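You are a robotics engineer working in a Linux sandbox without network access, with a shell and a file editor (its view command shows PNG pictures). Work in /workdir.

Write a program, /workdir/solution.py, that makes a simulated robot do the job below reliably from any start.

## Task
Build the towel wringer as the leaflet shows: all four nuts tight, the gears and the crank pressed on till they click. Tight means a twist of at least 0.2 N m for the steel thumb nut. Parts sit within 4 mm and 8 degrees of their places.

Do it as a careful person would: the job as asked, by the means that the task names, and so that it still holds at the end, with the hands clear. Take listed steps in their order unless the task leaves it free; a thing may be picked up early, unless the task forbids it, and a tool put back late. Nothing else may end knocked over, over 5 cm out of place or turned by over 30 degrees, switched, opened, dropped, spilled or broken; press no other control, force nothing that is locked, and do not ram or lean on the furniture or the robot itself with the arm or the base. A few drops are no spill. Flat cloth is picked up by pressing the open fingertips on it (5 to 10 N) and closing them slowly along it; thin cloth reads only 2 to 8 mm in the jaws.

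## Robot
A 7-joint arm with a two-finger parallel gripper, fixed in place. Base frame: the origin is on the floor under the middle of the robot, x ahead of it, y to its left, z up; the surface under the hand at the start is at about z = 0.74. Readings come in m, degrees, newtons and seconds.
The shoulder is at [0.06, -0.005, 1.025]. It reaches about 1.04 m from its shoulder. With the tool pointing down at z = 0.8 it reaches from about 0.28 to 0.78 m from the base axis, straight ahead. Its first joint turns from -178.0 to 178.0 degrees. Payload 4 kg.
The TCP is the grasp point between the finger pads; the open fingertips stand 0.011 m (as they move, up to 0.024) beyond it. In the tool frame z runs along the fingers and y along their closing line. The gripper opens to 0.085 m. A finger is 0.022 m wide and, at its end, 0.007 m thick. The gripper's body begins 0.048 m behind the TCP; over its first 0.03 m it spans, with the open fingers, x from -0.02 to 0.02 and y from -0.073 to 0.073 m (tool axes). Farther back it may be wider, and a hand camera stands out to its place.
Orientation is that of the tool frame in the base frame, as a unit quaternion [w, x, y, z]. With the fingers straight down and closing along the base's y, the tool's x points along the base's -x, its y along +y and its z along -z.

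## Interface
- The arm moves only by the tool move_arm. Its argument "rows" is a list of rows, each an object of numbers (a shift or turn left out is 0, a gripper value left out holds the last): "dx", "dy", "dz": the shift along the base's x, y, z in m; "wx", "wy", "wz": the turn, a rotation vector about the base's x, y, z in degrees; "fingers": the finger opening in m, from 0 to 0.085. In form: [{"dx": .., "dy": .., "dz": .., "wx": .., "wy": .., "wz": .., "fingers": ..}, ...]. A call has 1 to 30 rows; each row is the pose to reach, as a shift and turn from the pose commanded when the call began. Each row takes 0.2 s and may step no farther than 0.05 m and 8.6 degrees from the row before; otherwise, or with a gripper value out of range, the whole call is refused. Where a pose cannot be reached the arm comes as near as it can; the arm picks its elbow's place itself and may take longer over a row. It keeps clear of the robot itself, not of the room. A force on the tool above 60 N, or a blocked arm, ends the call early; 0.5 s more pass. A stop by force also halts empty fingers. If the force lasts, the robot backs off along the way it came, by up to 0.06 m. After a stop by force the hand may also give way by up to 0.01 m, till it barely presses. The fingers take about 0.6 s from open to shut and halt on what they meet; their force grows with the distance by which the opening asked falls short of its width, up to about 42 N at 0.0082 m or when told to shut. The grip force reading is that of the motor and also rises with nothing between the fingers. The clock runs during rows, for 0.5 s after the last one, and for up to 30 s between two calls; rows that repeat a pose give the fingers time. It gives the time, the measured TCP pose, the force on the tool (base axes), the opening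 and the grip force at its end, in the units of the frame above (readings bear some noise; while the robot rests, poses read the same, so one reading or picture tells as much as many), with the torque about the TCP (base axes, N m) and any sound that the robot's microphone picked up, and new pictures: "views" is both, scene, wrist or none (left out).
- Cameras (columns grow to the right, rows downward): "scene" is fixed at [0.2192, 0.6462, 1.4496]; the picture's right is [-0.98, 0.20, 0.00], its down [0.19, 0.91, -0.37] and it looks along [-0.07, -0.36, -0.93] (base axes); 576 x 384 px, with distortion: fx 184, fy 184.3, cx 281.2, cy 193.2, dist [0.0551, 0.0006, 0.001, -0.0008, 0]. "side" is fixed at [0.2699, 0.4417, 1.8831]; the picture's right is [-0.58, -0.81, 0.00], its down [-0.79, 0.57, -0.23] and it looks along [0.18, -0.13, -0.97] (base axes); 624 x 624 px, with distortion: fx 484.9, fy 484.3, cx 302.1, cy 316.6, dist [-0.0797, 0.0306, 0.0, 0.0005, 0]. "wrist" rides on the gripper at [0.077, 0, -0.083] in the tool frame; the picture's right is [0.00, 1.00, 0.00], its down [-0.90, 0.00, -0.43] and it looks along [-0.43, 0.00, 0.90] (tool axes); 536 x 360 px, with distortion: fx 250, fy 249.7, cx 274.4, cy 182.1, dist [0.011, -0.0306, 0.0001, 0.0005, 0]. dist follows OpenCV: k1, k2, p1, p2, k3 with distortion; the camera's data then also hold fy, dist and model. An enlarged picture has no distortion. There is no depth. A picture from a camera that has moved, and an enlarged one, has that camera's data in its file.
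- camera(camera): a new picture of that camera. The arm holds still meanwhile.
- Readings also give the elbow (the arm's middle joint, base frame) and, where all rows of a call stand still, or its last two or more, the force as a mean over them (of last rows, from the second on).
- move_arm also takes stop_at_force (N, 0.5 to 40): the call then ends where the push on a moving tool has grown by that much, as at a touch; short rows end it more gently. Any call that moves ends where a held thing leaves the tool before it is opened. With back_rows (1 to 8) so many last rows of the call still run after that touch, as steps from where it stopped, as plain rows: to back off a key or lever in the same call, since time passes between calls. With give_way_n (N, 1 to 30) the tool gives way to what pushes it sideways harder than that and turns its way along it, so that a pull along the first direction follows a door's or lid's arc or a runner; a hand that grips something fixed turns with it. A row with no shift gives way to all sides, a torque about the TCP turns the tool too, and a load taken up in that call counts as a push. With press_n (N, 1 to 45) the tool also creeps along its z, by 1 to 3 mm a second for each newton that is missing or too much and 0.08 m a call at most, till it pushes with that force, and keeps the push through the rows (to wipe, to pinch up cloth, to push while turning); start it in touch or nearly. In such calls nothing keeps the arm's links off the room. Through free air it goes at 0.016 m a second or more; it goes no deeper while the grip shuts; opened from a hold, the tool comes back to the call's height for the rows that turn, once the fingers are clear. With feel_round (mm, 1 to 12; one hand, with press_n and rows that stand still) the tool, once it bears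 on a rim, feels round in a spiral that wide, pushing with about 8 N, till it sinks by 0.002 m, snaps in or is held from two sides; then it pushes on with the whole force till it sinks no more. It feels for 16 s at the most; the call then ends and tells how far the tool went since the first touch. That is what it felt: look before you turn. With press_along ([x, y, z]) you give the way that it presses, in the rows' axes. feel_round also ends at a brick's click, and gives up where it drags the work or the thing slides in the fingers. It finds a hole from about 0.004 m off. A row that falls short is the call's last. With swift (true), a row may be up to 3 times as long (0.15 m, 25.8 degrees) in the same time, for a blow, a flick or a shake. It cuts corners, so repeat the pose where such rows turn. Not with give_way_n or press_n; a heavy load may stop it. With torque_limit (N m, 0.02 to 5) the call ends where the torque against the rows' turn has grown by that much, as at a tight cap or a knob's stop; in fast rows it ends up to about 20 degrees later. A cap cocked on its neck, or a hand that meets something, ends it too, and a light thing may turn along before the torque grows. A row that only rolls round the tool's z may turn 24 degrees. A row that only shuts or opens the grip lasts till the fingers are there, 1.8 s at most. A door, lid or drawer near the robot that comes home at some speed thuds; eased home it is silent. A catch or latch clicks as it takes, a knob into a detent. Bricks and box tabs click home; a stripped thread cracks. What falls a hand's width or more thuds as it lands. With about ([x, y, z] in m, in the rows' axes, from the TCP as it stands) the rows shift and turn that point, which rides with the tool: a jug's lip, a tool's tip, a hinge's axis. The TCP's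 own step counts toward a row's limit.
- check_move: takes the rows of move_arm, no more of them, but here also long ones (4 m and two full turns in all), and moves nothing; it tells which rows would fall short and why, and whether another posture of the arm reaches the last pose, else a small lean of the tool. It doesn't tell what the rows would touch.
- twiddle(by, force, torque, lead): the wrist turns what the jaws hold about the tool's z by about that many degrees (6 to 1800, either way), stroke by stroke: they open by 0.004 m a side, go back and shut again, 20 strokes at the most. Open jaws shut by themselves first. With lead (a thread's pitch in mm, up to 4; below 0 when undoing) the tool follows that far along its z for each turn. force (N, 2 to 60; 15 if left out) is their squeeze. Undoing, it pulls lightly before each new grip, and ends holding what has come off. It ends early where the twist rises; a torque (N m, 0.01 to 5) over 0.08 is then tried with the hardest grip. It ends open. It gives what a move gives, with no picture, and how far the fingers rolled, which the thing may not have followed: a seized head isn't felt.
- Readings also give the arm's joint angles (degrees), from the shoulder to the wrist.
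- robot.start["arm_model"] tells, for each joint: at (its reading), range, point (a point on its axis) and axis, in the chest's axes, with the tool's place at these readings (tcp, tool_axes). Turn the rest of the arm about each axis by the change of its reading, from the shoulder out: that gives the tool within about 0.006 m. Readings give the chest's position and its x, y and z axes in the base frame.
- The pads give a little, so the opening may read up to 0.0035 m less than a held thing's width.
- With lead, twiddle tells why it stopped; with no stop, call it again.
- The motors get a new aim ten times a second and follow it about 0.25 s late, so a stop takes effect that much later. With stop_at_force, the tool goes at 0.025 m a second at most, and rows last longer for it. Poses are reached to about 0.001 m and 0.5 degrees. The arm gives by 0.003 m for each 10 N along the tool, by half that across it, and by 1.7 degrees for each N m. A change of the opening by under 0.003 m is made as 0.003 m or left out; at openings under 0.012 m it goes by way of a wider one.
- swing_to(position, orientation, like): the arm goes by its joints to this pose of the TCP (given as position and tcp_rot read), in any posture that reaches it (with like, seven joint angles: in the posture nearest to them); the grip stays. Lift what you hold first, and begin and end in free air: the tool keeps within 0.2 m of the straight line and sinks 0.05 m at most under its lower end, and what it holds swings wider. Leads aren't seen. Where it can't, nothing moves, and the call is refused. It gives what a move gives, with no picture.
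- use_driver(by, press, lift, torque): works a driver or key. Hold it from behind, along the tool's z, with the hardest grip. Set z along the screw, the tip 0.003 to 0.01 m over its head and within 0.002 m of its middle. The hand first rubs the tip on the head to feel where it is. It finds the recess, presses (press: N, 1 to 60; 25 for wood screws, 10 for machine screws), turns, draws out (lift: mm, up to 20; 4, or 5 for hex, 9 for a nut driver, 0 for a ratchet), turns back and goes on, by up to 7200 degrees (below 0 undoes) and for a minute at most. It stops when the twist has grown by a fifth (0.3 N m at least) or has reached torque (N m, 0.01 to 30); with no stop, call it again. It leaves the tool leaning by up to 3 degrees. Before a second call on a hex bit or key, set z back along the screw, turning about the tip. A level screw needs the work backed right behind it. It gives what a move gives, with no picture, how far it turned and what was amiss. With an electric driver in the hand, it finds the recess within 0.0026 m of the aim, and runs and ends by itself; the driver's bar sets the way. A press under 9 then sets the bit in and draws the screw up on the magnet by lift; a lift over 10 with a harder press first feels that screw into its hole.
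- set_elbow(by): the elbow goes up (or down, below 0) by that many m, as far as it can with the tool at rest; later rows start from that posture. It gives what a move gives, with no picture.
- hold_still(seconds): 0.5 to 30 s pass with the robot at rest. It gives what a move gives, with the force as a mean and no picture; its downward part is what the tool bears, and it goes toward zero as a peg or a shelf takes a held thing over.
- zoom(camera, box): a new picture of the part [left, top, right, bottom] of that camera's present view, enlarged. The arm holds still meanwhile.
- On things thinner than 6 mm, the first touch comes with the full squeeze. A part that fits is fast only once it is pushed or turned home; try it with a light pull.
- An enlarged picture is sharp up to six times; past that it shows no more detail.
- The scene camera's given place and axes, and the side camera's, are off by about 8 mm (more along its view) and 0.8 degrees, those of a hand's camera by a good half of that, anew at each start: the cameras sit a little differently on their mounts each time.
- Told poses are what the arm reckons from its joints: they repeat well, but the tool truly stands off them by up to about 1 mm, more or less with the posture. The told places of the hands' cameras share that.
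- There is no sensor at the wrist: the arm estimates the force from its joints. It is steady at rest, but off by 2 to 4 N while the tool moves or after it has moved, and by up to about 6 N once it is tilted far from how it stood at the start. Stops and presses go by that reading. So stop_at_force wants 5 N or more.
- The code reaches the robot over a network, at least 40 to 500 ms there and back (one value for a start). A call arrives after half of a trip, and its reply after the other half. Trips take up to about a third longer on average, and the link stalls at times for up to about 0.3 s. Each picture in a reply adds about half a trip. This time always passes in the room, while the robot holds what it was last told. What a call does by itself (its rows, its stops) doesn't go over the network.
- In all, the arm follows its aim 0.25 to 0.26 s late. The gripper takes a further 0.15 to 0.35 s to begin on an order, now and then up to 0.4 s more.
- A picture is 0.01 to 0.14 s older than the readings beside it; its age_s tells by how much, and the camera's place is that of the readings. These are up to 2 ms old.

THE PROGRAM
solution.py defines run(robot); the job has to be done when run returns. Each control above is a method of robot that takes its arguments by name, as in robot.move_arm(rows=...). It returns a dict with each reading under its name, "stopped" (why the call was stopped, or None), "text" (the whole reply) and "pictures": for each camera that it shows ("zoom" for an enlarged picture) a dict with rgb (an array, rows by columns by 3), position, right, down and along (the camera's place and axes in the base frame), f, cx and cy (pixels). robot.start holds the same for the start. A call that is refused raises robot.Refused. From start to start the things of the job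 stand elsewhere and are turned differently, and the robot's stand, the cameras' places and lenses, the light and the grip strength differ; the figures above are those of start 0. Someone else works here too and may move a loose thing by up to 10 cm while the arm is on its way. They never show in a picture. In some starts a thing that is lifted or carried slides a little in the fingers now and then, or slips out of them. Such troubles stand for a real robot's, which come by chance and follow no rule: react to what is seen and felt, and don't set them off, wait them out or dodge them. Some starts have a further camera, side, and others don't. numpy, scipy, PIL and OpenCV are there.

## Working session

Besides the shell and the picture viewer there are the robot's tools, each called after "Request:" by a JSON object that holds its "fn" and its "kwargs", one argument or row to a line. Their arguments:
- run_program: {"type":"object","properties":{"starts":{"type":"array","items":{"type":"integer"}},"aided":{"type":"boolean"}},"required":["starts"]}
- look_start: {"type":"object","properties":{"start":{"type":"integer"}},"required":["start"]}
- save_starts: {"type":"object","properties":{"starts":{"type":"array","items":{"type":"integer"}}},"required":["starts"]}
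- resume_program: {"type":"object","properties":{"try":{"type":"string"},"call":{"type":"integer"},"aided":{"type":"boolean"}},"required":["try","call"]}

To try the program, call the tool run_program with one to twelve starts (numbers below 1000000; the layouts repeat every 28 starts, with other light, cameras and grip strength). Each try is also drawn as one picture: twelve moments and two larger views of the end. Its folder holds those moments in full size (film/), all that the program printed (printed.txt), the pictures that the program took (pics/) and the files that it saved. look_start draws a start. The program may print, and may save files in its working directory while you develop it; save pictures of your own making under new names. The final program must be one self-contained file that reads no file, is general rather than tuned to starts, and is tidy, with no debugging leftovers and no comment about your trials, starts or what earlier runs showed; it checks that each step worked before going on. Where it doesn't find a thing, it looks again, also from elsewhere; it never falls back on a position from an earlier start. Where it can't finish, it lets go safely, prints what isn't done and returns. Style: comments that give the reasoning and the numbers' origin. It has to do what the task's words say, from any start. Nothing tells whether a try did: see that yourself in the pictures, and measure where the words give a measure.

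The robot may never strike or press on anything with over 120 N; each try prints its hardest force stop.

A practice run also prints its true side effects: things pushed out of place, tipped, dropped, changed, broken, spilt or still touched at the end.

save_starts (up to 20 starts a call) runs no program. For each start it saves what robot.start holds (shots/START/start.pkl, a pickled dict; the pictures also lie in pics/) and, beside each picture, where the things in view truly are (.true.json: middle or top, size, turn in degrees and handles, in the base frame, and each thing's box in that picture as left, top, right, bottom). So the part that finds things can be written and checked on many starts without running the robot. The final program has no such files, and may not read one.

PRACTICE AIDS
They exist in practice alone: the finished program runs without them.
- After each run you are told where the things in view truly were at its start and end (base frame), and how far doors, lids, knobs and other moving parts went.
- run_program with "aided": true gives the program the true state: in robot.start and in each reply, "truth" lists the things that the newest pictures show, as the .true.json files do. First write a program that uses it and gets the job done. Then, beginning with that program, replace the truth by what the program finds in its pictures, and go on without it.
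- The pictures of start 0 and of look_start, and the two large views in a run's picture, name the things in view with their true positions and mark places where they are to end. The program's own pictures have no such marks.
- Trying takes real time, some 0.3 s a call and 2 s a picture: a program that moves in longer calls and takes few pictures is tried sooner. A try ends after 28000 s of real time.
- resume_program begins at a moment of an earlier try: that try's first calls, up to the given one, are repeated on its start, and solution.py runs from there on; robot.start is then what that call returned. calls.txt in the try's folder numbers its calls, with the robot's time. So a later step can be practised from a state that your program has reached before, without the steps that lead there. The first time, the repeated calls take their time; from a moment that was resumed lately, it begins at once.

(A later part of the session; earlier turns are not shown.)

```bash
cd /workdir && ls && wc -l src/*.py && cat mk.sh devhead.py body.py rbody.py res.py lg.sh ed.py dry.sh
```

```text
ba.py
base0.py
body.py
cal.py
d1.txt
d2.txt
dev.py
devhead.py
dry
dry.py
dry.sh
ed.py
fitframe.py
fitparts.py
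holds.py
lay.py
lg.sh
log.txt
ls_truth.py
m.jpg
m1.jpg
m56_1.npy
m56_2.npy
mk.sh
mont.py
pics
pk.py
rbody.py
res.py
runs
shots
solution.py
src
start0
t.py
top.py
top0.jpg
top1.jpg
topv.py
   184 src/a_geom.py
   258 src/b_view.py
   232 src/c_parts.py
   191 src/d_arm.py
   106 src/e_scene.py
   292 src/f_grasp.py
   253 src/g_look.py
   149 src/h_work.py
   345 src/i_build.py
  2010 total
cd /workdir; cat src/*.py devhead.py body.py > solution.py


# ---- development only ----
import pickle, time, traceback
np.set_printoptions(precision=2,suppress=True,linewidth=220)
LOG=open('log.txt','w')
def log(*a): print(*a,file=LOG,flush=True)
SKIP=('stopped','text','time_s','position','tcp_rot','wrist_force','torque','width','grasp_force','elbow','chest position','chest axes','truth','pictures',"joints allow a turn about the tool's z of",'arm_model','joint angles')
class Rec:
    def __init__(s,r): s.r=r;s.start=r.start;s.Refused=r.Refused;s.n=0;s.meta=[];s.last=r.start;s.t0=time.time()
    def __getattr__(s,name):
        def f(**kw):
            s.n+=1;k={a:(len(b) if a=='rows' else np.round(b,2).tolist() if isinstance(b,(list,float)) else b) for a,b in kw.items() if a not in('position','orientation','camera','box')}
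            try: r=getattr(s.r,name)(**kw)
            except s.Refused as e: log('  #%d'%s.n,name,k,'REFUSED',e);raise
            if name in('camera','zoom'):
                c={a:b for a,b in list(r['pictures'].values())[0].items() if a!='rgb'}
                c.update(p=np.array(s.last['position']),R=Rotation.from_quat(np.roll(s.last['tcp_rot'],-1)).as_matrix(),width=s.last['width'],truth=r.get('truth'),call=s.n,name=name)
                s.meta.append(c);pickle.dump(s.meta,open('meta.pkl','wb'));log('  #%d'%s.n,name,'pic',len(s.meta)-1)
            else:
                s.last=r
                log('  #%d'%s.n,name,k,'t',r['time_s'],np.array(r['position'])*1e3,'F',r['wrist_force'],'w %.1f'%(r['width']*1e3),r['grasp_force'],'q',np.round(r['joint angles']).astype(int).tolist(),r['stopped'] or '',{a:b for a,b in r.items() if a not in SKIP} or '')
            return r
        return f
import base64, io, zlib
NAMED={k.name:k for k in KINDS};NAMED.update({'fx'+k.name:s for k,s in FIXTURES.items()});NAMED.update({'seat%d'%i:s for i,s in enumerate(SEATS)})
def dump_state(w):
    class P(pickle.Pickler):
        def persistent_id(s,o):
            if o is w.robot:return 'robot'
            if isinstance(o,type) and globals().get(o.__name__) is o and o.__module__==Thing.__module__:return 'cls'+o.__name__
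            for n,k in NAMED.items():
                if k is o:return n
    w.lens.rgb=None
    b=io.BytesIO();P(b).dump(w);return base64.b64encode(zlib.compress(b.getvalue())).decode()
def load_state(s,robot):
    class U(pickle.Unpickler):
        def persistent_load(s,n):return robot if n=='robot' else globals().get(n[3:],Fitter) if n.startswith('cls') else NAMED[n]
    return U(io.BytesIO(zlib.decompress(base64.b64decode(s)))).load()
def checkpoint(w,tag):
    open('state_%s.txt'%tag,'w').write('%d %s'%(w.robot.n,dump_state(w)));log('== checkpoint',tag,'call',w.robot.n,'real %.0f'%(time.time()-w.robot.t0))
def job(w,first_seat=-1,last=19):
    try:
        if first_seat<0: w.persist(w.look_round);checkpoint(w,'survey')
        for i in range(max(first_seat,0),last):
            if i==1: w.persist(w.set_frame_handy);checkpoint(w,'handy')
            w.persist(w.build_in,SEATS[i]);checkpoint(w,'s%d'%i)
        w.stand_clear();w.picture();log('ALL DONE')
    except Exception: log(traceback.format_exc())
def run(robot): job(Fitter(Rec(robot)))
def run(robot):
    w=resume(robot);job(w,17)
import sys,glob
# usage: res.py run start tag  -> builds solution.py that resumes there
d=glob.glob('/workdir/runs/%03d_start%s*'%(int(sys.argv[1]),sys.argv[2]))[0]
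n,s=open(d+'/state_%s.txt'%sys.argv[3]).read().split()
src=''.join(open(f).read() for f in sorted(glob.glob('/workdir/src/*.py'))+['/workdir/devhead.py','/workdir/body.py'])
src+='\nSTATE=%r\ndef resume(robot):\n    robot=Rec(robot);robot.n=%s;w=load_state(STATE,robot);w.__class__=globals().get("Dev",Fitter);return w\n'%(s,n)+open('/workdir/rbody.py').read()
open('/workdir/solution.py','w').write(src);compile(src,'s','exec');print(d.split('/')[-1],n)
# usage: lg.sh run [start] : compact log
d=$(ls -d /workdir/runs/$(printf %03d $1)_start${2:-*} | head -1)
sed -E "s/ q \[[^]]*\]//; s/move_arm/mv/; s/'stop_at_force'/saf/; s/\{'rows': /{/; s/\{'like': [^}]*\}//; s/.mean force.: \[[^]]*\]//; s/; the commanded pose is now the measured one.*//; s/the force on the tool changed.*/touch/; s/ +/ /g" $d/log.txt | cut -c1-${W:-200}
def sub(f,*pairs):
    p='/workdir/src/'+f if not f.startswith('/') else f
    import glob
    p=glob.glob(p+'*')[0];s=open(p).read()
    for a,b in zip(pairs[::2],pairs[1::2]):
        if isinstance(a,tuple):
            i=s.index(a[0]);j=s.index(a[1],i) if a[1] else len(s);s=s[:i]+b+s[j:]
        else:
            assert s.count(a)==1,(s.count(a),a);s=s.replace(a,b)
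    open(p,'w').write(s)
cd /workdir; export OMP_NUM_THREADS=1 OPENBLAS_NUM_THREADS=1
L=${*:-$(seq 0 27)}
echo $L | tr ' ' '\n' | xargs -P 2 -I{} sh -c 'python dry.py {} > dry/{}.out 2>&1'
for n in $L; do cat dry/$n.out; done
```

```bash
cd /workdir && cat src/a_geom.py src/b_view.py
```

```text
import copy
import itertools
from collections import namedtuple
from functools import cached_property, lru_cache
from operator import itemgetter

import cv2
import numpy as np
from scipy.spatial import ConvexHull
from scipy.spatial.transform import Rotation

# ---------------------------------------------------------------------------------------------
# Geometry. Lengths are in mm, angles in degrees, poses are 4 x 4 matrices.
# ---------------------------------------------------------------------------------------------

X, Y, Z = np.eye(3)
inv = np.linalg.inv
norm = np.linalg.norm
first = itemgetter(0)


def unit(v):
    return v / np.maximum(norm(v, axis=-1, keepdims=True), 1e-12)


def shift(x=0.0, y=0.0, z=0.0):
    pose = np.eye(4)
    pose[:3, 3] = x, y, z
    return pose


def turn(rotvec, about=(0, 0, 0)):
    pose = np.eye(4)
    pose[:3, :3] = cv2.Rodrigues(np.radians(np.asarray(rotvec, float)))[0]
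    pose[:3, 3] = about - pose[:3, :3] @ about
    return pose


def rotvec_of(pose):
    return Rotation.from_matrix(pose[:3, :3]).as_rotvec(degrees=True)


def apply(pose, points):
    return np.asarray(points, float) @ pose[:3, :3].T + pose[:3, 3]


def from_axes(x, y, z, origin):
    u, _, vt = np.linalg.svd(np.column_stack([x, y, z]))
    pose = shift(*origin)
    pose[:3, :3] = u @ vt
    return pose


def heading(v):
    return np.degrees(np.arctan2(v[1], v[0]))


def levelled(pose):
    """The pose that stands level at z = 0 under this one."""
    return shift(*pose[:2, 3]) @ turn(heading(pose[:, 0]) * Z)


def wrap(angle, period=360):
    return (angle + period / 2) % period - period / 2


def angle_between(a, b):
    return np.degrees(np.arccos(np.clip(unit(a) @ unit(b), -1, 1)))


def across(v):
    """Two unit vectors at right angles to v (or to each row of v) and to each other."""
    a = unit(np.cross(v, np.eye(3)[np.argmin(np.abs(v), axis=-1)]))
    return a, np.cross(unit(v), a)


class Box:
    """A cuboid between the given x, y and z limits."""

    def __init__(self, xs, ys, zs):
        self.low, self.high = np.sort(np.array([xs, ys, zs], float)).T
        self.planes = np.column_stack([np.r_[np.eye(3), -np.eye(3)], np.r_[self.high, -self.low]])
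        self.corners = np.array(list(itertools.product(*zip(self.low, self.high))))

    def edges(self, step):
        for a, b in itertools.combinations(self.corners, 2):
            if np.count_nonzero(a != b) == 1:
                yield line(a, b, step)

    def limbs(self, eye, step):
        return []


class Rod:
    """A cylinder or cut cone from point a to point b."""

    def __init__(self, a, b, radius, end_radius=None):
        self.a, self.b = np.array(a, float), np.array(b, float)
        self.ra, self.rb = radius, radius if end_radius is None else end_radius
        self.axis = unit(self.b - self.a)
        self.slope = (self.ra - self.rb) / norm(self.b - self.a)
        # For hiding and touching it counts as the inscribed twelve-sided prism.
        out = ring((0, 0, 0), self.axis, 1, np.inf)[0]
        sides = unit(out + self.slope * self.axis)
        reach = np.sum(sides * (self.a + out * self.ra * np.cos(np.pi / 12)), axis=1)
        self.planes = np.r_[np.column_stack([sides, reach]),
                            [np.r_[self.axis, self.axis @ self.b]],
                            [np.r_[-self.axis, -self.axis @ self.a]]]
        self.corners = np.r_[self.a + out * self.ra, self.b + out * self.rb]

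    def edges(self, step):
        return [ring(self.a, self.axis, self.ra, step), ring(self.b, self.axis, self.rb, step)]

    def limbs(self, eye, step):
        """The two lines along which the sight from eye grazes the mantle."""
        along = (eye - self.a) @ self.axis
        side = eye - self.a - along * self.axis
        cos = (self.ra - self.slope * along) / max(norm(side), 1e-6)
        if abs(cos) > 0.95:
            return []
        outs = [cos * unit(side) + sign * np.sqrt(1 - cos ** 2) * np.cross(self.axis, unit(side))
                for sign in (1, -1)]
        return [line(self.a + out * self.ra, self.b + out * self.rb, step) for out in outs]


def line(a, b, step):
    """Points about step apart on a straight edge, and its direction at each."""
    count = max(1, round(norm(b - a) / step))
    return a + np.outer((np.arange(count) + 0.5) / count, b - a), np.tile(unit(b - a), (count, 1))


def ring(centre, axis, radius, step):
    """Points about step apart on a circle (twelve at least), and its direction at each."""
    u, v = across(np.asarray(axis, float))
    angles = np.linspace(0, 2 * np.pi, max(12, round(2 * np.pi * radius / step)), endpoint=False)
    out = np.outer(np.cos(angles), u) + np.outer(np.sin(angles), v)
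    return centre + radius * out, np.cross(axis, out)


class Shape:
    """A rigid thing: a union of convex solids, and the rims (centre, axis, radius) of its holes."""

    def __init__(self, solids, rims=(), step=2.0):
        self.solids, self.step = solids, step
        self.corners = np.vstack([s.corners for s in solids])
        self.centre = (self.corners.min(0) + self.corners.max(0)) / 2
        self.half = self.corners.max(0) - self.centre
        self.radius = norm(self.corners - self.centre, axis=1).max()
        self.planes = np.vstack([s.planes for s in solids])
        self.first_plane = np.cumsum([0] + [len(s.planes) for s in solids[:-1]])
        points, tangents = map(np.vstack, zip(*[e for s in solids for e in s.edges(step)]))
        # Where half of a small circle round an edge is solid, it is only a seam in a flat face;
        # where all of it is, the edge is buried.
        u, v = across(tangents)
        solid = sum(self.distance(points + 0.2 * (np.cos(a) * u + np.sin(a) * v)) < 0
                    for a in (np.arange(8) + 0.5) * np.pi / 4)
        real = (solid != 4) & (solid != 8)
        pieces = [(points[real], tangents[real])] + [ring(*rim, step / 2) for rim in rims]
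        self.points, self.tangents = map(np.vstack, zip(*pieces))
        self.feelers = np.vstack([self.corners, points[real][::max(1, int(4 / step))]])

    def distance(self, points):
        """A lower bound on each point's distance from the shape; below 0 inside."""
        heights = points @ self.planes[:, :3].T - self.planes[:, 3]
        return np.maximum.reduceat(heights, self.first_plane, axis=1).min(axis=1)

    def hides(self, eye, points, grow=-0.1):
        """Which of the sight lines from eye to the points pass through the (grown) shape."""
        sights = unit(points - eye)
        if norm(np.cross(sights, self.centre - eye), axis=1).min() > self.radius + 2 * grow:
            return np.zeros(len(points), bool)
        room = self.planes[:, 3] + grow - self.planes[:, :3] @ eye
        rate = (points - eye) @ self.planes[:, :3].T
        cut = room / np.where(np.abs(rate) < 1e-9, 1e-9, rate)
        enter = np.maximum.reduceat(np.where(rate <= -1e-9, cut, 0), self.first_plane, axis=1)
        leave = np.minimum.reduceat(np.where(rate > -1e-9, cut, 1), self.first_plane, axis=1)
        return (np.maximum(enter, 0) < np.minimum(leave, 1)).any(axis=1)

    def outline(self, eye):
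        """The edge points and their directions that show from eye, all in the shape's axes."""
        limbs = [limb for s in self.solids for limb in s.limbs(eye, self.step)]
        points, tangents = map(np.vstack, zip((self.points, self.tangents), *limbs))
        shown = ~self.hides(eye, points)
        return points[shown], tangents[shown]


# ---------------------------------------------------------------------------------------------
# Pictures, and fitting shapes to their edges.
# ---------------------------------------------------------------------------------------------

# Each material's log(red / green) and log(blue / green), less those of the grey table, and the
# spread about that. Taken against the table, they hold in light of any colour.
HUES = {"green": (-0.35, -0.13, 0.09), "blue": (-0.14, 0.30, 0.09), "wood": (0.17, -0.32, 0.09),
        "brass": (0.32, -0.80, 0.25), "red": (0.75, -0.05, 0.17), "brown": (0.45, -0.30, 0.13),
        "grey": (-0.01, 0.04, 0.13)}


class View:
    """A picture without distortion, and its camera.

    mount corrects the told place of the camera, in its own axes; white is the table's colour.
    """

    def __init__(self, picture, mount, white):
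        self.rgb, self.white = np.ascontiguousarray(picture["rgb"], np.uint8), white
        self.size = np.array(self.rgb.shape[1::-1])
        self.told = from_axes(picture["right"], picture["down"], picture["along"],
                              1000 * np.asarray(picture["position"]))
        self.pose = self.told @ mount
        self.focal = np.array([picture["f"], picture.get("fy", picture["f"])])
        # The told centre counts from the corner of the first pixel, arrays from its middle.
        self.middle = np.array([picture["cx"], picture["cy"]]) - 0.5
        if np.any(picture.get("dist", 0)):
            lens = np.vstack([np.column_stack([np.diag(self.focal), self.middle]), Z])
            maps = cv2.initUndistortRectifyMap(lens, np.array(picture["dist"], float), None, lens,
                                               self.rgb.shape[1::-1], cv2.CV_32FC1)
            self.rgb = cv2.remap(self.rgb, *maps, cv2.INTER_CUBIC, borderMode=cv2.BORDER_REPLICATE)
        self.hand = []          # (shape, pose) of the fingers and of what they hold
        self.blockers = []      # (shape, pose) of whatever else may hide things
        self.paints = {}

    @property
    def eye(self):
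        return self.pose[:3, 3]

    @cached_property
    def halved(self):
        """This view at half the size, in which large things are found sooner."""
        (f, fy), (cx, cy) = self.focal / 2, (self.middle + 0.5) / 2
        picture = dict(zip(("right", "down", "along"), self.pose[:3].T), f=f, fy=fy, cx=cx, cy=cy,
                       rgb=cv2.resize(self.rgb, None, fx=0.5, fy=0.5, interpolation=cv2.INTER_AREA),
                       position=self.eye / 1000)
        return View(picture, np.eye(4), self.white)

    @cached_property
    def tones(self):
        """Brightness and two colour differences; the root evens out edges in light and shade."""
        mix = np.float32([[1 / 3, 1 / 3, 1 / 3], [0.8, -0.8, 0], [0.4, 0.4, -0.8]])
        return 22 * np.sqrt(cv2.GaussianBlur(self.rgb.astype(np.float32), (0, 0), 0.8) + 10) @ mix.T

    @cached_property
    def grain(self):
        """The edge strength that the camera's noise alone gives."""
        rows = self.tones[::12]
        return 0.75 * np.median(norm(rows[:, 2:] - rows[:, :-2], axis=2))

    @cached_property
    def edge_maps(self):
        """For normals at 0, 22.5, ... degrees: how clear (0-1) an edge lies within a pixel."""
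        down, right = np.gradient(self.tones, axis=(0, 1))
        slopes = [norm(np.float32(np.cos(a)) * right + np.float32(np.sin(a)) * down, axis=2)
                  for a in np.arange(8) * np.pi / 8]
        maps = []
        for k, slope in enumerate(slopes):
            crest = (slope / (cv2.dilate(slope, np.ones((3, 3))) + 1e-6)) ** 3
            strength = np.maximum(slope - 1.5 * slopes[k - 4] - self.grain, 0)
            maps.append(cv2.dilate(crest * strength / (strength + 1.5), np.ones((3, 3))))
        return np.stack(maps)

    def paint(self, name):
        """How much (0-1) each pixel looks like a material."""
        if name not in self.paints:
            rgb = np.log(cv2.GaussianBlur(self.rgb / self.white, (0, 0), 0.7) + 0.02)
            *hue, spread = HUES.get(name, HUES["grey"])
            seen = rgb[..., ::2] - rgb[..., 1:2]
            depth = np.clip(seen @ hue / np.dot(hue, hue), 0.7, 1.6)    # paler in glare
            like = np.exp(-0.5 * (norm(seen - depth[..., None] * hue, axis=2) / spread) ** 3)
            if name == "print":
                like = np.clip(cv2.blur(self.edge_maps.max(0), (31, 31)) * 3 - 0.3, 0, 1)
            elif name not in HUES:
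                # Colourless things differ from the table round them in brightness alone.
                span = self.focal[0] * (0.05 if name == "hole" else 0.6)
                small = cv2.resize(self.rgb, None, fx=min(1, 25 / span), fy=min(1, 25 / span),
                                   interpolation=cv2.INTER_AREA)
                around = cv2.resize(cv2.medianBlur(small, int(min(span, 25)) | 1), tuple(self.size))
                bright = np.mean(rgb - np.log(around / self.white + 0.02), axis=2)
                like = {"white": like * np.clip(bright / 0.15, 0, 1),
                        "black": np.sqrt(like) * np.clip(-bright / 0.25 - 1, 0, 1),
                        "hole": np.clip(-bright / 0.25 - 0.2, 0, 1)}[name]
            self.paints[name] = like.astype(np.float32)
        return self.paints[name]

    def project(self, points):
        local = (np.asarray(points, float) - self.eye) @ self.pose[:3, :3]
        return self.middle + self.focal * local[..., :2] / np.maximum(local[..., 2:], 1.0)

    def on_level(self, pixels, height):
        xy = (np.reshape(pixels, (-1, 2)) - self.middle) / self.focal
        rays = np.column_stack([xy, np.ones(len(xy))]) @ self.pose[:3, :3].T
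        return self.eye + rays * ((height - self.eye[2]) / np.minimum(rays[:, 2:], -1e-3))

    def scale(self, point):
        """Pixels per mm at a point."""
        return self.focal[0] / max((point - self.eye) @ self.pose[:3, 2], 50)

    def covers(self, pixels, margin=0):
        return np.all((pixels >= margin) & (pixels <= self.size - 1 - margin), axis=-1)

    def sees(self, points, margin=4):
        """Which points are in the picture and not behind a blocker."""
        seen = self.covers(self.project(points), margin)
        for shape, pose in self.hand + self.blockers:
            if seen.any():
                back = inv(pose)
                seen[seen] = ~shape.hides(apply(back, self.eye), apply(back, points[seen]), 1.0)
        return seen

    def silhouette(self, bodies):
        """A mask of the pixels that show any of the (shape, pose) bodies."""
        mask = np.zeros(self.rgb.shape[:2], np.uint8)
        for shape, pose in bodies:
            for solid in shape.solids:
                corners = self.project(apply(pose, solid.corners)).clip(-2e4, 2e4)
                cv2.fillConvexPoly(mask, cv2.convexHull(corners.round().astype(np.int32)), 1)
        return cv2.dilate(mask, np.ones((3, 3))) > 0

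    def trace(self, shape, pose):
        """The shape's edge points that show here: in the room, as pixels, and their normals."""
        points, tangents = shape.outline(apply(inv(pose), self.eye))
        points, tangents = apply(pose, points), tangents @ pose[:3, :3].T
        end_on = np.abs(np.sum(tangents * unit(points - self.eye), axis=1)) > 0.97
        points, tangents = points[~end_on], tangents[~end_on]
        pixels = self.project(points)
        return points, pixels, unit(self.project(points + tangents) - pixels)[:, ::-1] * (1, -1)

    def find_edges(self, pixels, normals, reach):
        """The offsets of the three best edges along each normal, and how clear each is (0-1)."""
        steps = np.arange(-reach - 2, reach + 3)[None, :, None]
        profile = 0
        for side in (-1.5, 0, 1.5):
            at = (pixels + side * normals[:, ::-1] * (1, -1))[:, None] + steps * normals[:, None]
            profile = profile + cv2.remap(self.tones, at.astype(np.float32), None,
                                          cv2.INTER_LINEAR, borderMode=cv2.BORDER_REPLICATE)
        strength = norm(profile[:, 2:] - profile[:, :-2], axis=2) / 6
        left, mid, right = strength[:, :-2], strength[:, 1:-1], strength[:, 2:]
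        peaks = np.where((mid >= left) & (mid > right), np.maximum(mid - self.grain, 0), 0)
        offsets = np.arange(-reach, reach + 1) + np.clip(
            0.5 * (right - left) / np.maximum(2 * mid - left - right, 1e-6), -0.5, 0.5)
        best = np.argsort(-peaks, axis=1)[:, :3]
        peaks = np.take_along_axis(peaks, best, 1)
        clear = peaks / (peaks + 1.5) * np.sqrt(peaks / np.maximum(peaks[:, :1], 1e-6))
        return np.take_along_axis(offsets, best, 1), clear


class Match:
    """The edges that a view shows within reach (mm) of a shape's outline."""

    def __init__(self, view, shape, pose, reach):
        points, pixels, normals = view.trace(shape, pose)
        seen = view.sees(points)
        self.view, self.points, self.shown = view, points[seen], seen.mean()
        if seen.any():
            self.slopes = np.column_stack([
                np.sum((view.project(self.points + 0.1 * axis) - pixels[seen]) * normals[seen], 1)
                for axis in (X, Y, Z)]) * 10
            self.reach = max(2.5, reach * view.scale(self.points.mean(0)))
            self.offsets, self.clear = view.find_edges(pixels[seen], normals[seen],
                                                       int(np.ceil(self.reach)))

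    def rates(self, basis):
        """How many pixels each point moves for a mm along, or a degree about, the basis' axes."""
        slopes = self.slopes @ basis[:3, :3]
        return np.hstack([slopes, np.radians(np.cross(apply(inv(basis), self.points), slopes))])

    def pull(self, moved, width):
        """Where the edges draw points that have moved so far, and with what weight.

        Edges beyond about width * reach count as other things'. Neighbouring points share their
        errors, so a whole outline is weighed like 40 points.
        """
        spread = width * self.reach
        near = self.clear * np.exp(-0.5 * ((self.offsets - moved[:, None]) / spread) ** 2) + 1e-9
        total = near.sum(1)
        weight = total / (total + 0.5) / spread ** 2 * 40 / (len(total) + 40)
        return (near * self.offsets).sum(1) / total, weight

    def support(self):
        """For each point, how clear (0-1) an edge lies on it."""
        return np.max(self.clear * np.exp(-0.5 * (self.offsets / (0.35 * self.reach)) ** 2), axis=1)


def matches_of(views, shape, pose, reach):
    found = [Match(view, shape, pose, reach) for view in views]
    return [match for match in found if len(match.points)]


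def settle(matches, rates, doubt, so_far):
    """The step of some unknowns that lays the outlines on the edges; doubt is their prior."""
    step = np.zeros(len(doubt))
    for width in (0.7, 0.5, 0.4, 0.3, 0.3, 0.25):
        normal, right = np.diag(1 / np.square(doubt)), -so_far / np.square(doubt)
        for match, rate in zip(matches, rates):
            goal, weight = match.pull(rate @ step, width)
            normal += rate.T @ (rate * weight[:, None])
            right += rate.T @ (goal * weight)
        step = np.linalg.solve(normal, right)
    return step


def motion(step):
    return shift(*step[:3]) @ turn(step[3:])


def fit(views, shape, pose, doubt, reaches, basis=None):
    """Refine a pose on the views' edges; also gives the share of its outline that they bear out.

    doubt tells by how much it may be off, along and about the axes of basis (by default the
    room's axes at its middle); reaches tells how far edges are sought in each round.
    """
    basis = shift(*apply(pose, shape.centre)) if basis is None else basis
    local, moved = inv(basis) @ pose, np.zeros(6)
    for reach in reaches:
        matches = matches_of(views, shape, pose, reach)
        here = basis @ shift(*moved[:3])
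        moved = moved + settle(matches, [m.rates(here) for m in matches], doubt, moved)
        pose = basis @ motion(moved) @ local
    support = [m.support() for m in matches_of(views, shape, pose, 1.2)]
    return pose, sum(s.sum() for s in support) / (sum(len(s) for s in support) + 10)


def calibrate(views, shape, pose, pads, pad_views):
    """The camera's mount, and the pose of a thing that stands level, from views all round it.

    Those fix the mount's turn well and its shift less well. The shift counts against the fingers,
    so (view, tool pose) pairs that show their pads are given the greater weight.
    """
    # The mount is said to be off by about 5 mm (more along the view) and 0.5 degrees.
    doubt = np.array([6, 6, 12, 0.6, 0.6, 0.6, 20, 20, 0.3, 0.01, 0.01, 5])
    start, moved = pose, np.zeros(12)
    for reach in (16, 12, 8, 6, 4, 3, 2, 1.5, 1, 1, 1):
        matches = matches_of(views, shape, pose, reach)
        rates = [np.hstack([-m.rates(m.view.pose), m.rates(start @ shift(*moved[6:9]))])
                 for m in matches]
        for view, tool in pad_views if reach <= 4 else ():
            for match in 4 * matches_of([view], pads, tool, reach / 2):
                matches.append(match)
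                rates.append(np.pad(-match.rates(view.pose), ((0, 0), (0, 6))))
        moved = moved + settle(matches, rates, doubt, moved)
        mount, pose = motion(moved[:6]), start @ motion(moved[6:])
        for view in views + [view for view, _ in pad_views]:
            view.pose = view.told @ mount
    return mount, pose
```

```bash
cd /workdir && cat src/c_parts.py
```

```text
# ---------------------------------------------------------------------------------------------
# The kit. Sizes were measured by fitting these shapes to enlarged pictures from several sides.
# ---------------------------------------------------------------------------------------------

SIDES = (1, -1)
CORNERS = tuple(itertools.product(SIDES, SIDES))


def slab(half_x, half_y, bottom, top):
    return Box((-half_x, half_x), (-half_y, half_y), (bottom, top))


def mirrored(xs, ys, zs):
    """A box and those of its mirror images in x and y that differ from it."""
    spans = {(tuple(sorted(s * np.array(xs))), tuple(sorted(t * np.array(ys)))) for s, t in CORNERS}
    return [Box(x, y, zs) for x, y in sorted(spans)]


def lathe(*profile, at=(0, 0)):
    """A turned piece with the given (z, radius) profile."""
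    return [Rod((*at, a[0]), (*at, b[0]), a[1], b[1])
            for a, b in zip(profile, profile[1:]) if a[0] != b[0]]


def holes(places, radius, *heights):
    return [((*place, z), Z, radius) for place in places for z in heights]


class Kind:
    """What is known of one kind of thing.

    body maps materials to the solids by which it is sought; the first one leads the search.
    details are further solids. period is the turn about its z that leaves it unchanged (0 if it
    is round). It is laid out turned by laid, with its lowest point raised over the table; tipped
    lists the other turns in which it can come to rest.
    """

    def __init__(self, name, count, body, details=(), rims=(), period=180, step=1.5,
                 laid=(0 * Z,), raised=0, tipped=(), skin=None):
        self.name, self.count, self.period = name, count, period
        solids = [solid for group in body.values() for solid in group]
        self.shape = Shape(solids + list(details), rims, step)
        self.rough = Shape(solids, rims, self.shape.radius / 7)
        self.skin = skin or {name: self.inside(group) for name, group in body.items()}
        self.anchor = np.mean(next(iter(self.skin.values())), axis=0)
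        self.laid = [self.resting(turn(rotvec), raised) for rotvec in laid]
        self.rests = [self.resting(turn(rotvec), 0) for rotvec in (*laid, *tipped)]

    @staticmethod
    def inside(solids):
        shape = Shape(solids, step=100)
        points = np.random.default_rng(0).uniform(shape.corners.min(0), shape.corners.max(0),
                                                  (1500, 3))
        return points[shape.distance(points) < -0.5][:30]

    def resting(self, pose, height):
        return shift(z=height - apply(pose, self.shape.corners)[:, 2].min()) @ pose


UPRIGHT_X, STUD_Y, PEG_Y = 100, 28, 66.1
STUDS = [(s * UPRIGHT_X, t * STUD_Y) for s, t in CORNERS]
PEGS = [(s * UPRIGHT_X, t * PEG_Y) for s, t in CORNERS]

FRAME = Kind(
    "frame", 1, step=4,
    body={"green": [slab(125, 70, 0, 11), *mirrored((92.2, 107.8), (-35.6, 35.6), (1, 64.3)),
                    *mirrored((92.2, 107.8), (12.8, 35.6), (64.3, 152.5)),
                    *mirrored((92.2, 107.8), (35.6, 84.7), (84, 94.3))]},
    details=[*mirrored((82.8, 85.6), (-32, 32), (1, 14.3)),
             *mirrored((24.6, 82.8), (29.2, 32), (1, 14.3)),
             *[rod for at in STUDS for rod in
               lathe((152.5, 6), (180, 6), (180, 2.9), (200.5, 2.9), (202, 2), at=at)],
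             *[rod for at in PEGS for rod in lathe((94.3, 2.8), (106, 2.8), (108, 1.6), at=at)]])
PAN = Kind(
    "drip pan", 1, step=2, tipped=(180 * X, 90 * X),
    body={"grey": [slab(76, 23, 0, 1.6), *mirrored((-76, 76), (25, 27), (1.6, 21)),
                   *mirrored((78, 80), (-23, 23), (1.6, 21))]})
BLOCK = Kind(
    "bearing block", 2, step=1, tipped=(90 * X, 90 * Y, 180 * X),
    body={"brass": [slab(11.35, 11.85, 0, 11.7), *mirrored((-11.35, 11.35), (6.7, 11.85), (11.7, 26)),
                    *mirrored((8.7, 11.35), (11.85, 16.9), (0, 26))]})
LOWER_ROLLER = Kind(
    "lower roller", 1, period=0, step=2, laid=(90 * Y,), raised=5.6,
    body={"white": lathe((-86, 22), (86, 22))},
    details=[*lathe((-113.5, 5.9), (-88, 5.9), (-88, 20), (-86, 22)),
             *lathe((86, 22), (88, 20), (88, 5.9), (113.5, 5.9), (113.5, 5), (127.5, 5),
                    (127.5, 4), (142.5, 4), (143.5, 3))])
UPPER_ROLLER = Kind(
    "upper roller", 1, period=0, step=2, laid=(90 * Y,), raised=5.6,
    body={"blue": lathe((-86, 22), (86, 22))},
    details=[*[rod for s in SIDES for rod in lathe(*[(s * z, r) for z, r in (
                 (86, 22), (88, 20), (88, 15), (90.3, 15), (90.3, 11.7), (109, 11.7), (109, 5.9),
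                 (113.5, 5.9))])],
             *lathe((113.5, 5), (123.5, 5), (124.5, 4))])
BOARD = Kind(
    "feed board", 2, step=2, raised=18, body={"wood": [slab(113, 22, 0, 8)]},
    rims=holes([(s * UPRIGHT_X, 0) for s in SIDES], 3.8, 0, 8))
SADDLE = Kind(
    "pressure saddle", 2, step=1, tipped=(90 * X, 90 * Y, 143 * X, 128 * Y, 180 * X),
    body={"white": [slab(11.4, 11.9, 4.7, 13.8), *mirrored((8.7, 11.4), (11.9, 16.9), (4.7, 13.8)),
                    *lathe((13.8, 4.9), (22, 4.9))]},
    details=[*mirrored((-8.6, 8.6), (8, 11.8), (0, 4.7)), *lathe((22, 4.9), (24, 3.5))])
SPRING = Kind(
    "spring", 2, period=0, step=1, raised=1, tipped=(90 * Y,),
    body={"red": lathe((1, 8.7), (25, 8.7))}, rims=holes([(0, 0)], 5.4, 1, 25))
BRIDGE = Kind(
    "bridge", 1, step=2, raised=18, rims=holes(STUDS, 3.9, 0, 8),
    body={"green": [slab(86.3, 16, 0, 8), *mirrored((86.3, 114), (-39.9, 39.9), (0, 8))]})
NUT = Kind(
    "thumb nut", 4, period=0, step=1, tipped=(90 * Y,),
    body={"grey": lathe((0, 12.5), (15, 12.35))}, rims=holes([(0, 0)], 3.3, 0, 15),
    skin={"hole": np.array([14 * Z]), "grey": ring(14 * Z, Z, 8, np.inf)[0]})
GEAR = Kind(
    "gear", 2, period=0, body={"black": lathe((0, 22.8), (10, 22.8))},
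    rims=holes([(0, 0)], 5.3, 0, 10))
CRANK = Kind(
    "crank", 1, period=360, laid=(90 * X, -90 * X, 0 * X), rims=holes([(0, 0)], 4.1, 0, 16),
    body={"brown": lathe((13, 9), (45, 9.4), at=(61, 0)),
          "green": [*lathe((0, 11), (16, 11)), Box((8, 61), (-7, 7), (0, 7))]},
    details=[*lathe((0, 7), (7, 7), (7, 6), (13, 9), at=(61, 0)),
             *lathe((45, 9.4), (56, 5.9), at=(61, 0))])

# The rollers look alike end for end but for these shaft ends, which take the gears.
SHAFT_ENDS = {LOWER_ROLLER: Shape(lathe((128, 4), (143, 4)), step=1),
              UPPER_ROLLER: Shape(lathe((120, 5), (124, 5)), step=1)}

# An A3 sheet that leans back by 30 degrees, ruled into three rows.
LEAFLET = Kind(
    "leaflet", 1, period=360, step=10, laid=(60 * X,),
    body={"print": [Box((-210, 210), (0, 297), (-1.5, 0)), Box((-203, 203), (8, 94), (0, 0.2)),
                    Box((-203, 203), (181, 267), (0, 0.2))]},
    skin={"print": np.array([(x, y, 0) for x in range(-175, 176, 25) for y in (25, 70)])})

# What stays on the table, in the axes of the thing that it bears.
FIXTURES = {
    LEAFLET: Shape([Box((-210, 210), (0, 297), (-120, -2))], step=10),
    BRIDGE: Shape([slab(60, 24, -18, -14), *mirrored((47, 60), (-24, 24), (-14, 0))], step=4),
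    BOARD: Shape([slab(70, 38, -18, -15), *mirrored((57, 70), (-38, 38), (-14, 0))], step=4),
    **dict.fromkeys(SHAFT_ENDS, Shape([Box((14, 28), (-40, 40), (-68, 68))], step=4))}

# The large ones come first, as each find hides its pixels from the later searches.
KINDS = (FRAME, LEAFLET, BRIDGE, UPPER_ROLLER, LOWER_ROLLER, BOARD, CRANK, GEAR, BLOCK, SPRING,
         PAN, SADDLE, NUT)

ON_TABLE = (5, 5, 0.01, 0.01, 0.01, 8)     # doubt about the pose of a thing that lies there


def scan(view, kind, rest):
    """Likely poses, with their scores, of a kind that lies as rest does."""
    blockers = view.hand + view.blockers
    view = view.halved if kind.shape.radius > 100 else view
    free = ~view.silhouette(blockers)
    anchor = apply(rest, kind.anchor)
    scale = view.scale(view.on_level(view.middle, anchor[2])[0])
    material, points = next(iter(kind.skin.items()))
    girth = max(0.3, 0.3 * scale * np.median(np.std(points, axis=0)))
    like = cv2.GaussianBlur(view.paint(material) * free, (0, 0), girth)
    if kind is FRAME:       # its middle may be covered by what is built in
        like = cv2.dilate(like, np.ones((int(90 * scale),) * 2))
    edgy = cv2.GaussianBlur(view.edge_maps.max(0) * free, (0, 0), 0.4 * scale * kind.shape.radius)
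    stride = 2 if len(points) > 1 else 1
    spots = view.on_level(
        stride * np.argwhere(((like > 0.45) & (edgy > 0.08))[::stride, ::stride])[:, ::-1],
        anchor[2])
    out = norm((spots - SHOULDER)[:, :2], axis=1)
    spots = spots[(out > 245) & (out < 1150)]      # past the robot's own stand, and not too far
    # What is hidden or outside the picture counts neither for nor much against a pose.
    layers = [np.where(free, layer, 0.2) for layer in view.edge_maps]
    layers += [np.where(free, view.paint(name), 0.3) for name in kind.skin]
    layers = np.pad(np.float32(layers), ((0, 0), (1, 1), (1, 1)), constant_values=0.25)
    period = kind.period if abs(rest[2, 2]) > 0.99 else 360 if kind.period else 180
    yaws = np.arange(0, max(period, 1), np.degrees(2.5 / (scale * kind.shape.radius)))
    found = []
    # Within a tile the outline is seen from much the same side.
    tiles = (spots[:, :2] // 150) @ (1, 100)
    for tile in (spots[tiles == key] for key in np.unique(tiles)):
        moves = np.float32((tile - tile.mean(0)) @ view.pose[:3, :3]).T[:, :, None]

        def gather(points, layer):
            x, y, z = moves + np.float32((points - view.eye) @ view.pose[:3, :3]).T[:, None]
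            column, row = (
                (along / z * np.float32(focal) + np.float32(middle + 1.5)).clip(0, int(size) + 1)
                .astype(np.int32) for along, focal, middle, size
                in zip((x, y), view.focal, view.middle, view.size))
            return layers.take((np.int32(layer) * layers.shape[1] + row) * layers.shape[2]
                               + column).mean(1)

        for yaw in yaws:
            pose = shift(*tile.mean(0)) @ turn(yaw * Z) @ shift(*-anchor) @ rest
            if kind is LEAFLET and abs(wrap(heading(pose[:, 1]) - heading(tile[0]))) > 50:
                continue        # it stands facing the reader
            points, _, normals = view.trace(kind.rough, pose)
            some = slice(None, None, len(points) // 70 + 1)
            score = gather(points[some], np.round(heading(normals[some].T) / 22.5) % 8)
            for layer, skin in enumerate(kind.skin.values(), 8):
                score *= gather(apply(pose, skin), layer) ** (1 / len(kind.skin))
            found += [(score[k], tile[k], yaw)
                      for k in np.argsort(-score)[:max(3, 200 // len(yaws))] if score[k] > 0.08]
    peaks = []
    for score, spot, yaw in sorted(found, key=first, reverse=True):
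        if all(norm(spot - other) > 15 or abs(wrap(yaw - turned, period or 1)) > 40
               for _, other, turned in peaks):
            peaks.append((score, spot, yaw))
            if len(peaks) == kind.count + 3:
                break
    return [(score, shift(*spot) @ turn(yaw * Z) @ shift(*-anchor) @ rest)
            for score, spot, yaw in peaks]


def likeness(views, kind, pose):
    """How well (0-1) the colours at a pose suit the kind."""
    shares = []
    for name, skin in kind.skin.items():
        values = []
        for view in views:
            points = apply(pose, skin)
            column, row = view.project(points[view.sees(points)]).round().astype(int).T
            values += list(view.paint(name)[row, column])
        shares.append(np.mean(values) if values else 0.3)
    return np.prod(shares) ** (1 / len(shares))


def candidates(views, kind, rests):
    """Poses of a kind that the views bear out together, the best first, with their scores."""
    found = []
    guesses = [guess for view in views for rest in rests for guess in scan(view, kind, rest)]
    for _, guess in sorted(guesses, key=first, reverse=True)[:6 + 6 * kind.count]:
        pose, support = fit(views, kind.shape, guess, ON_TABLE, (6, 4, 2))
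        found.append((support * likeness(views, kind, pose), pose))
    return sorted(found, key=first, reverse=True)
```

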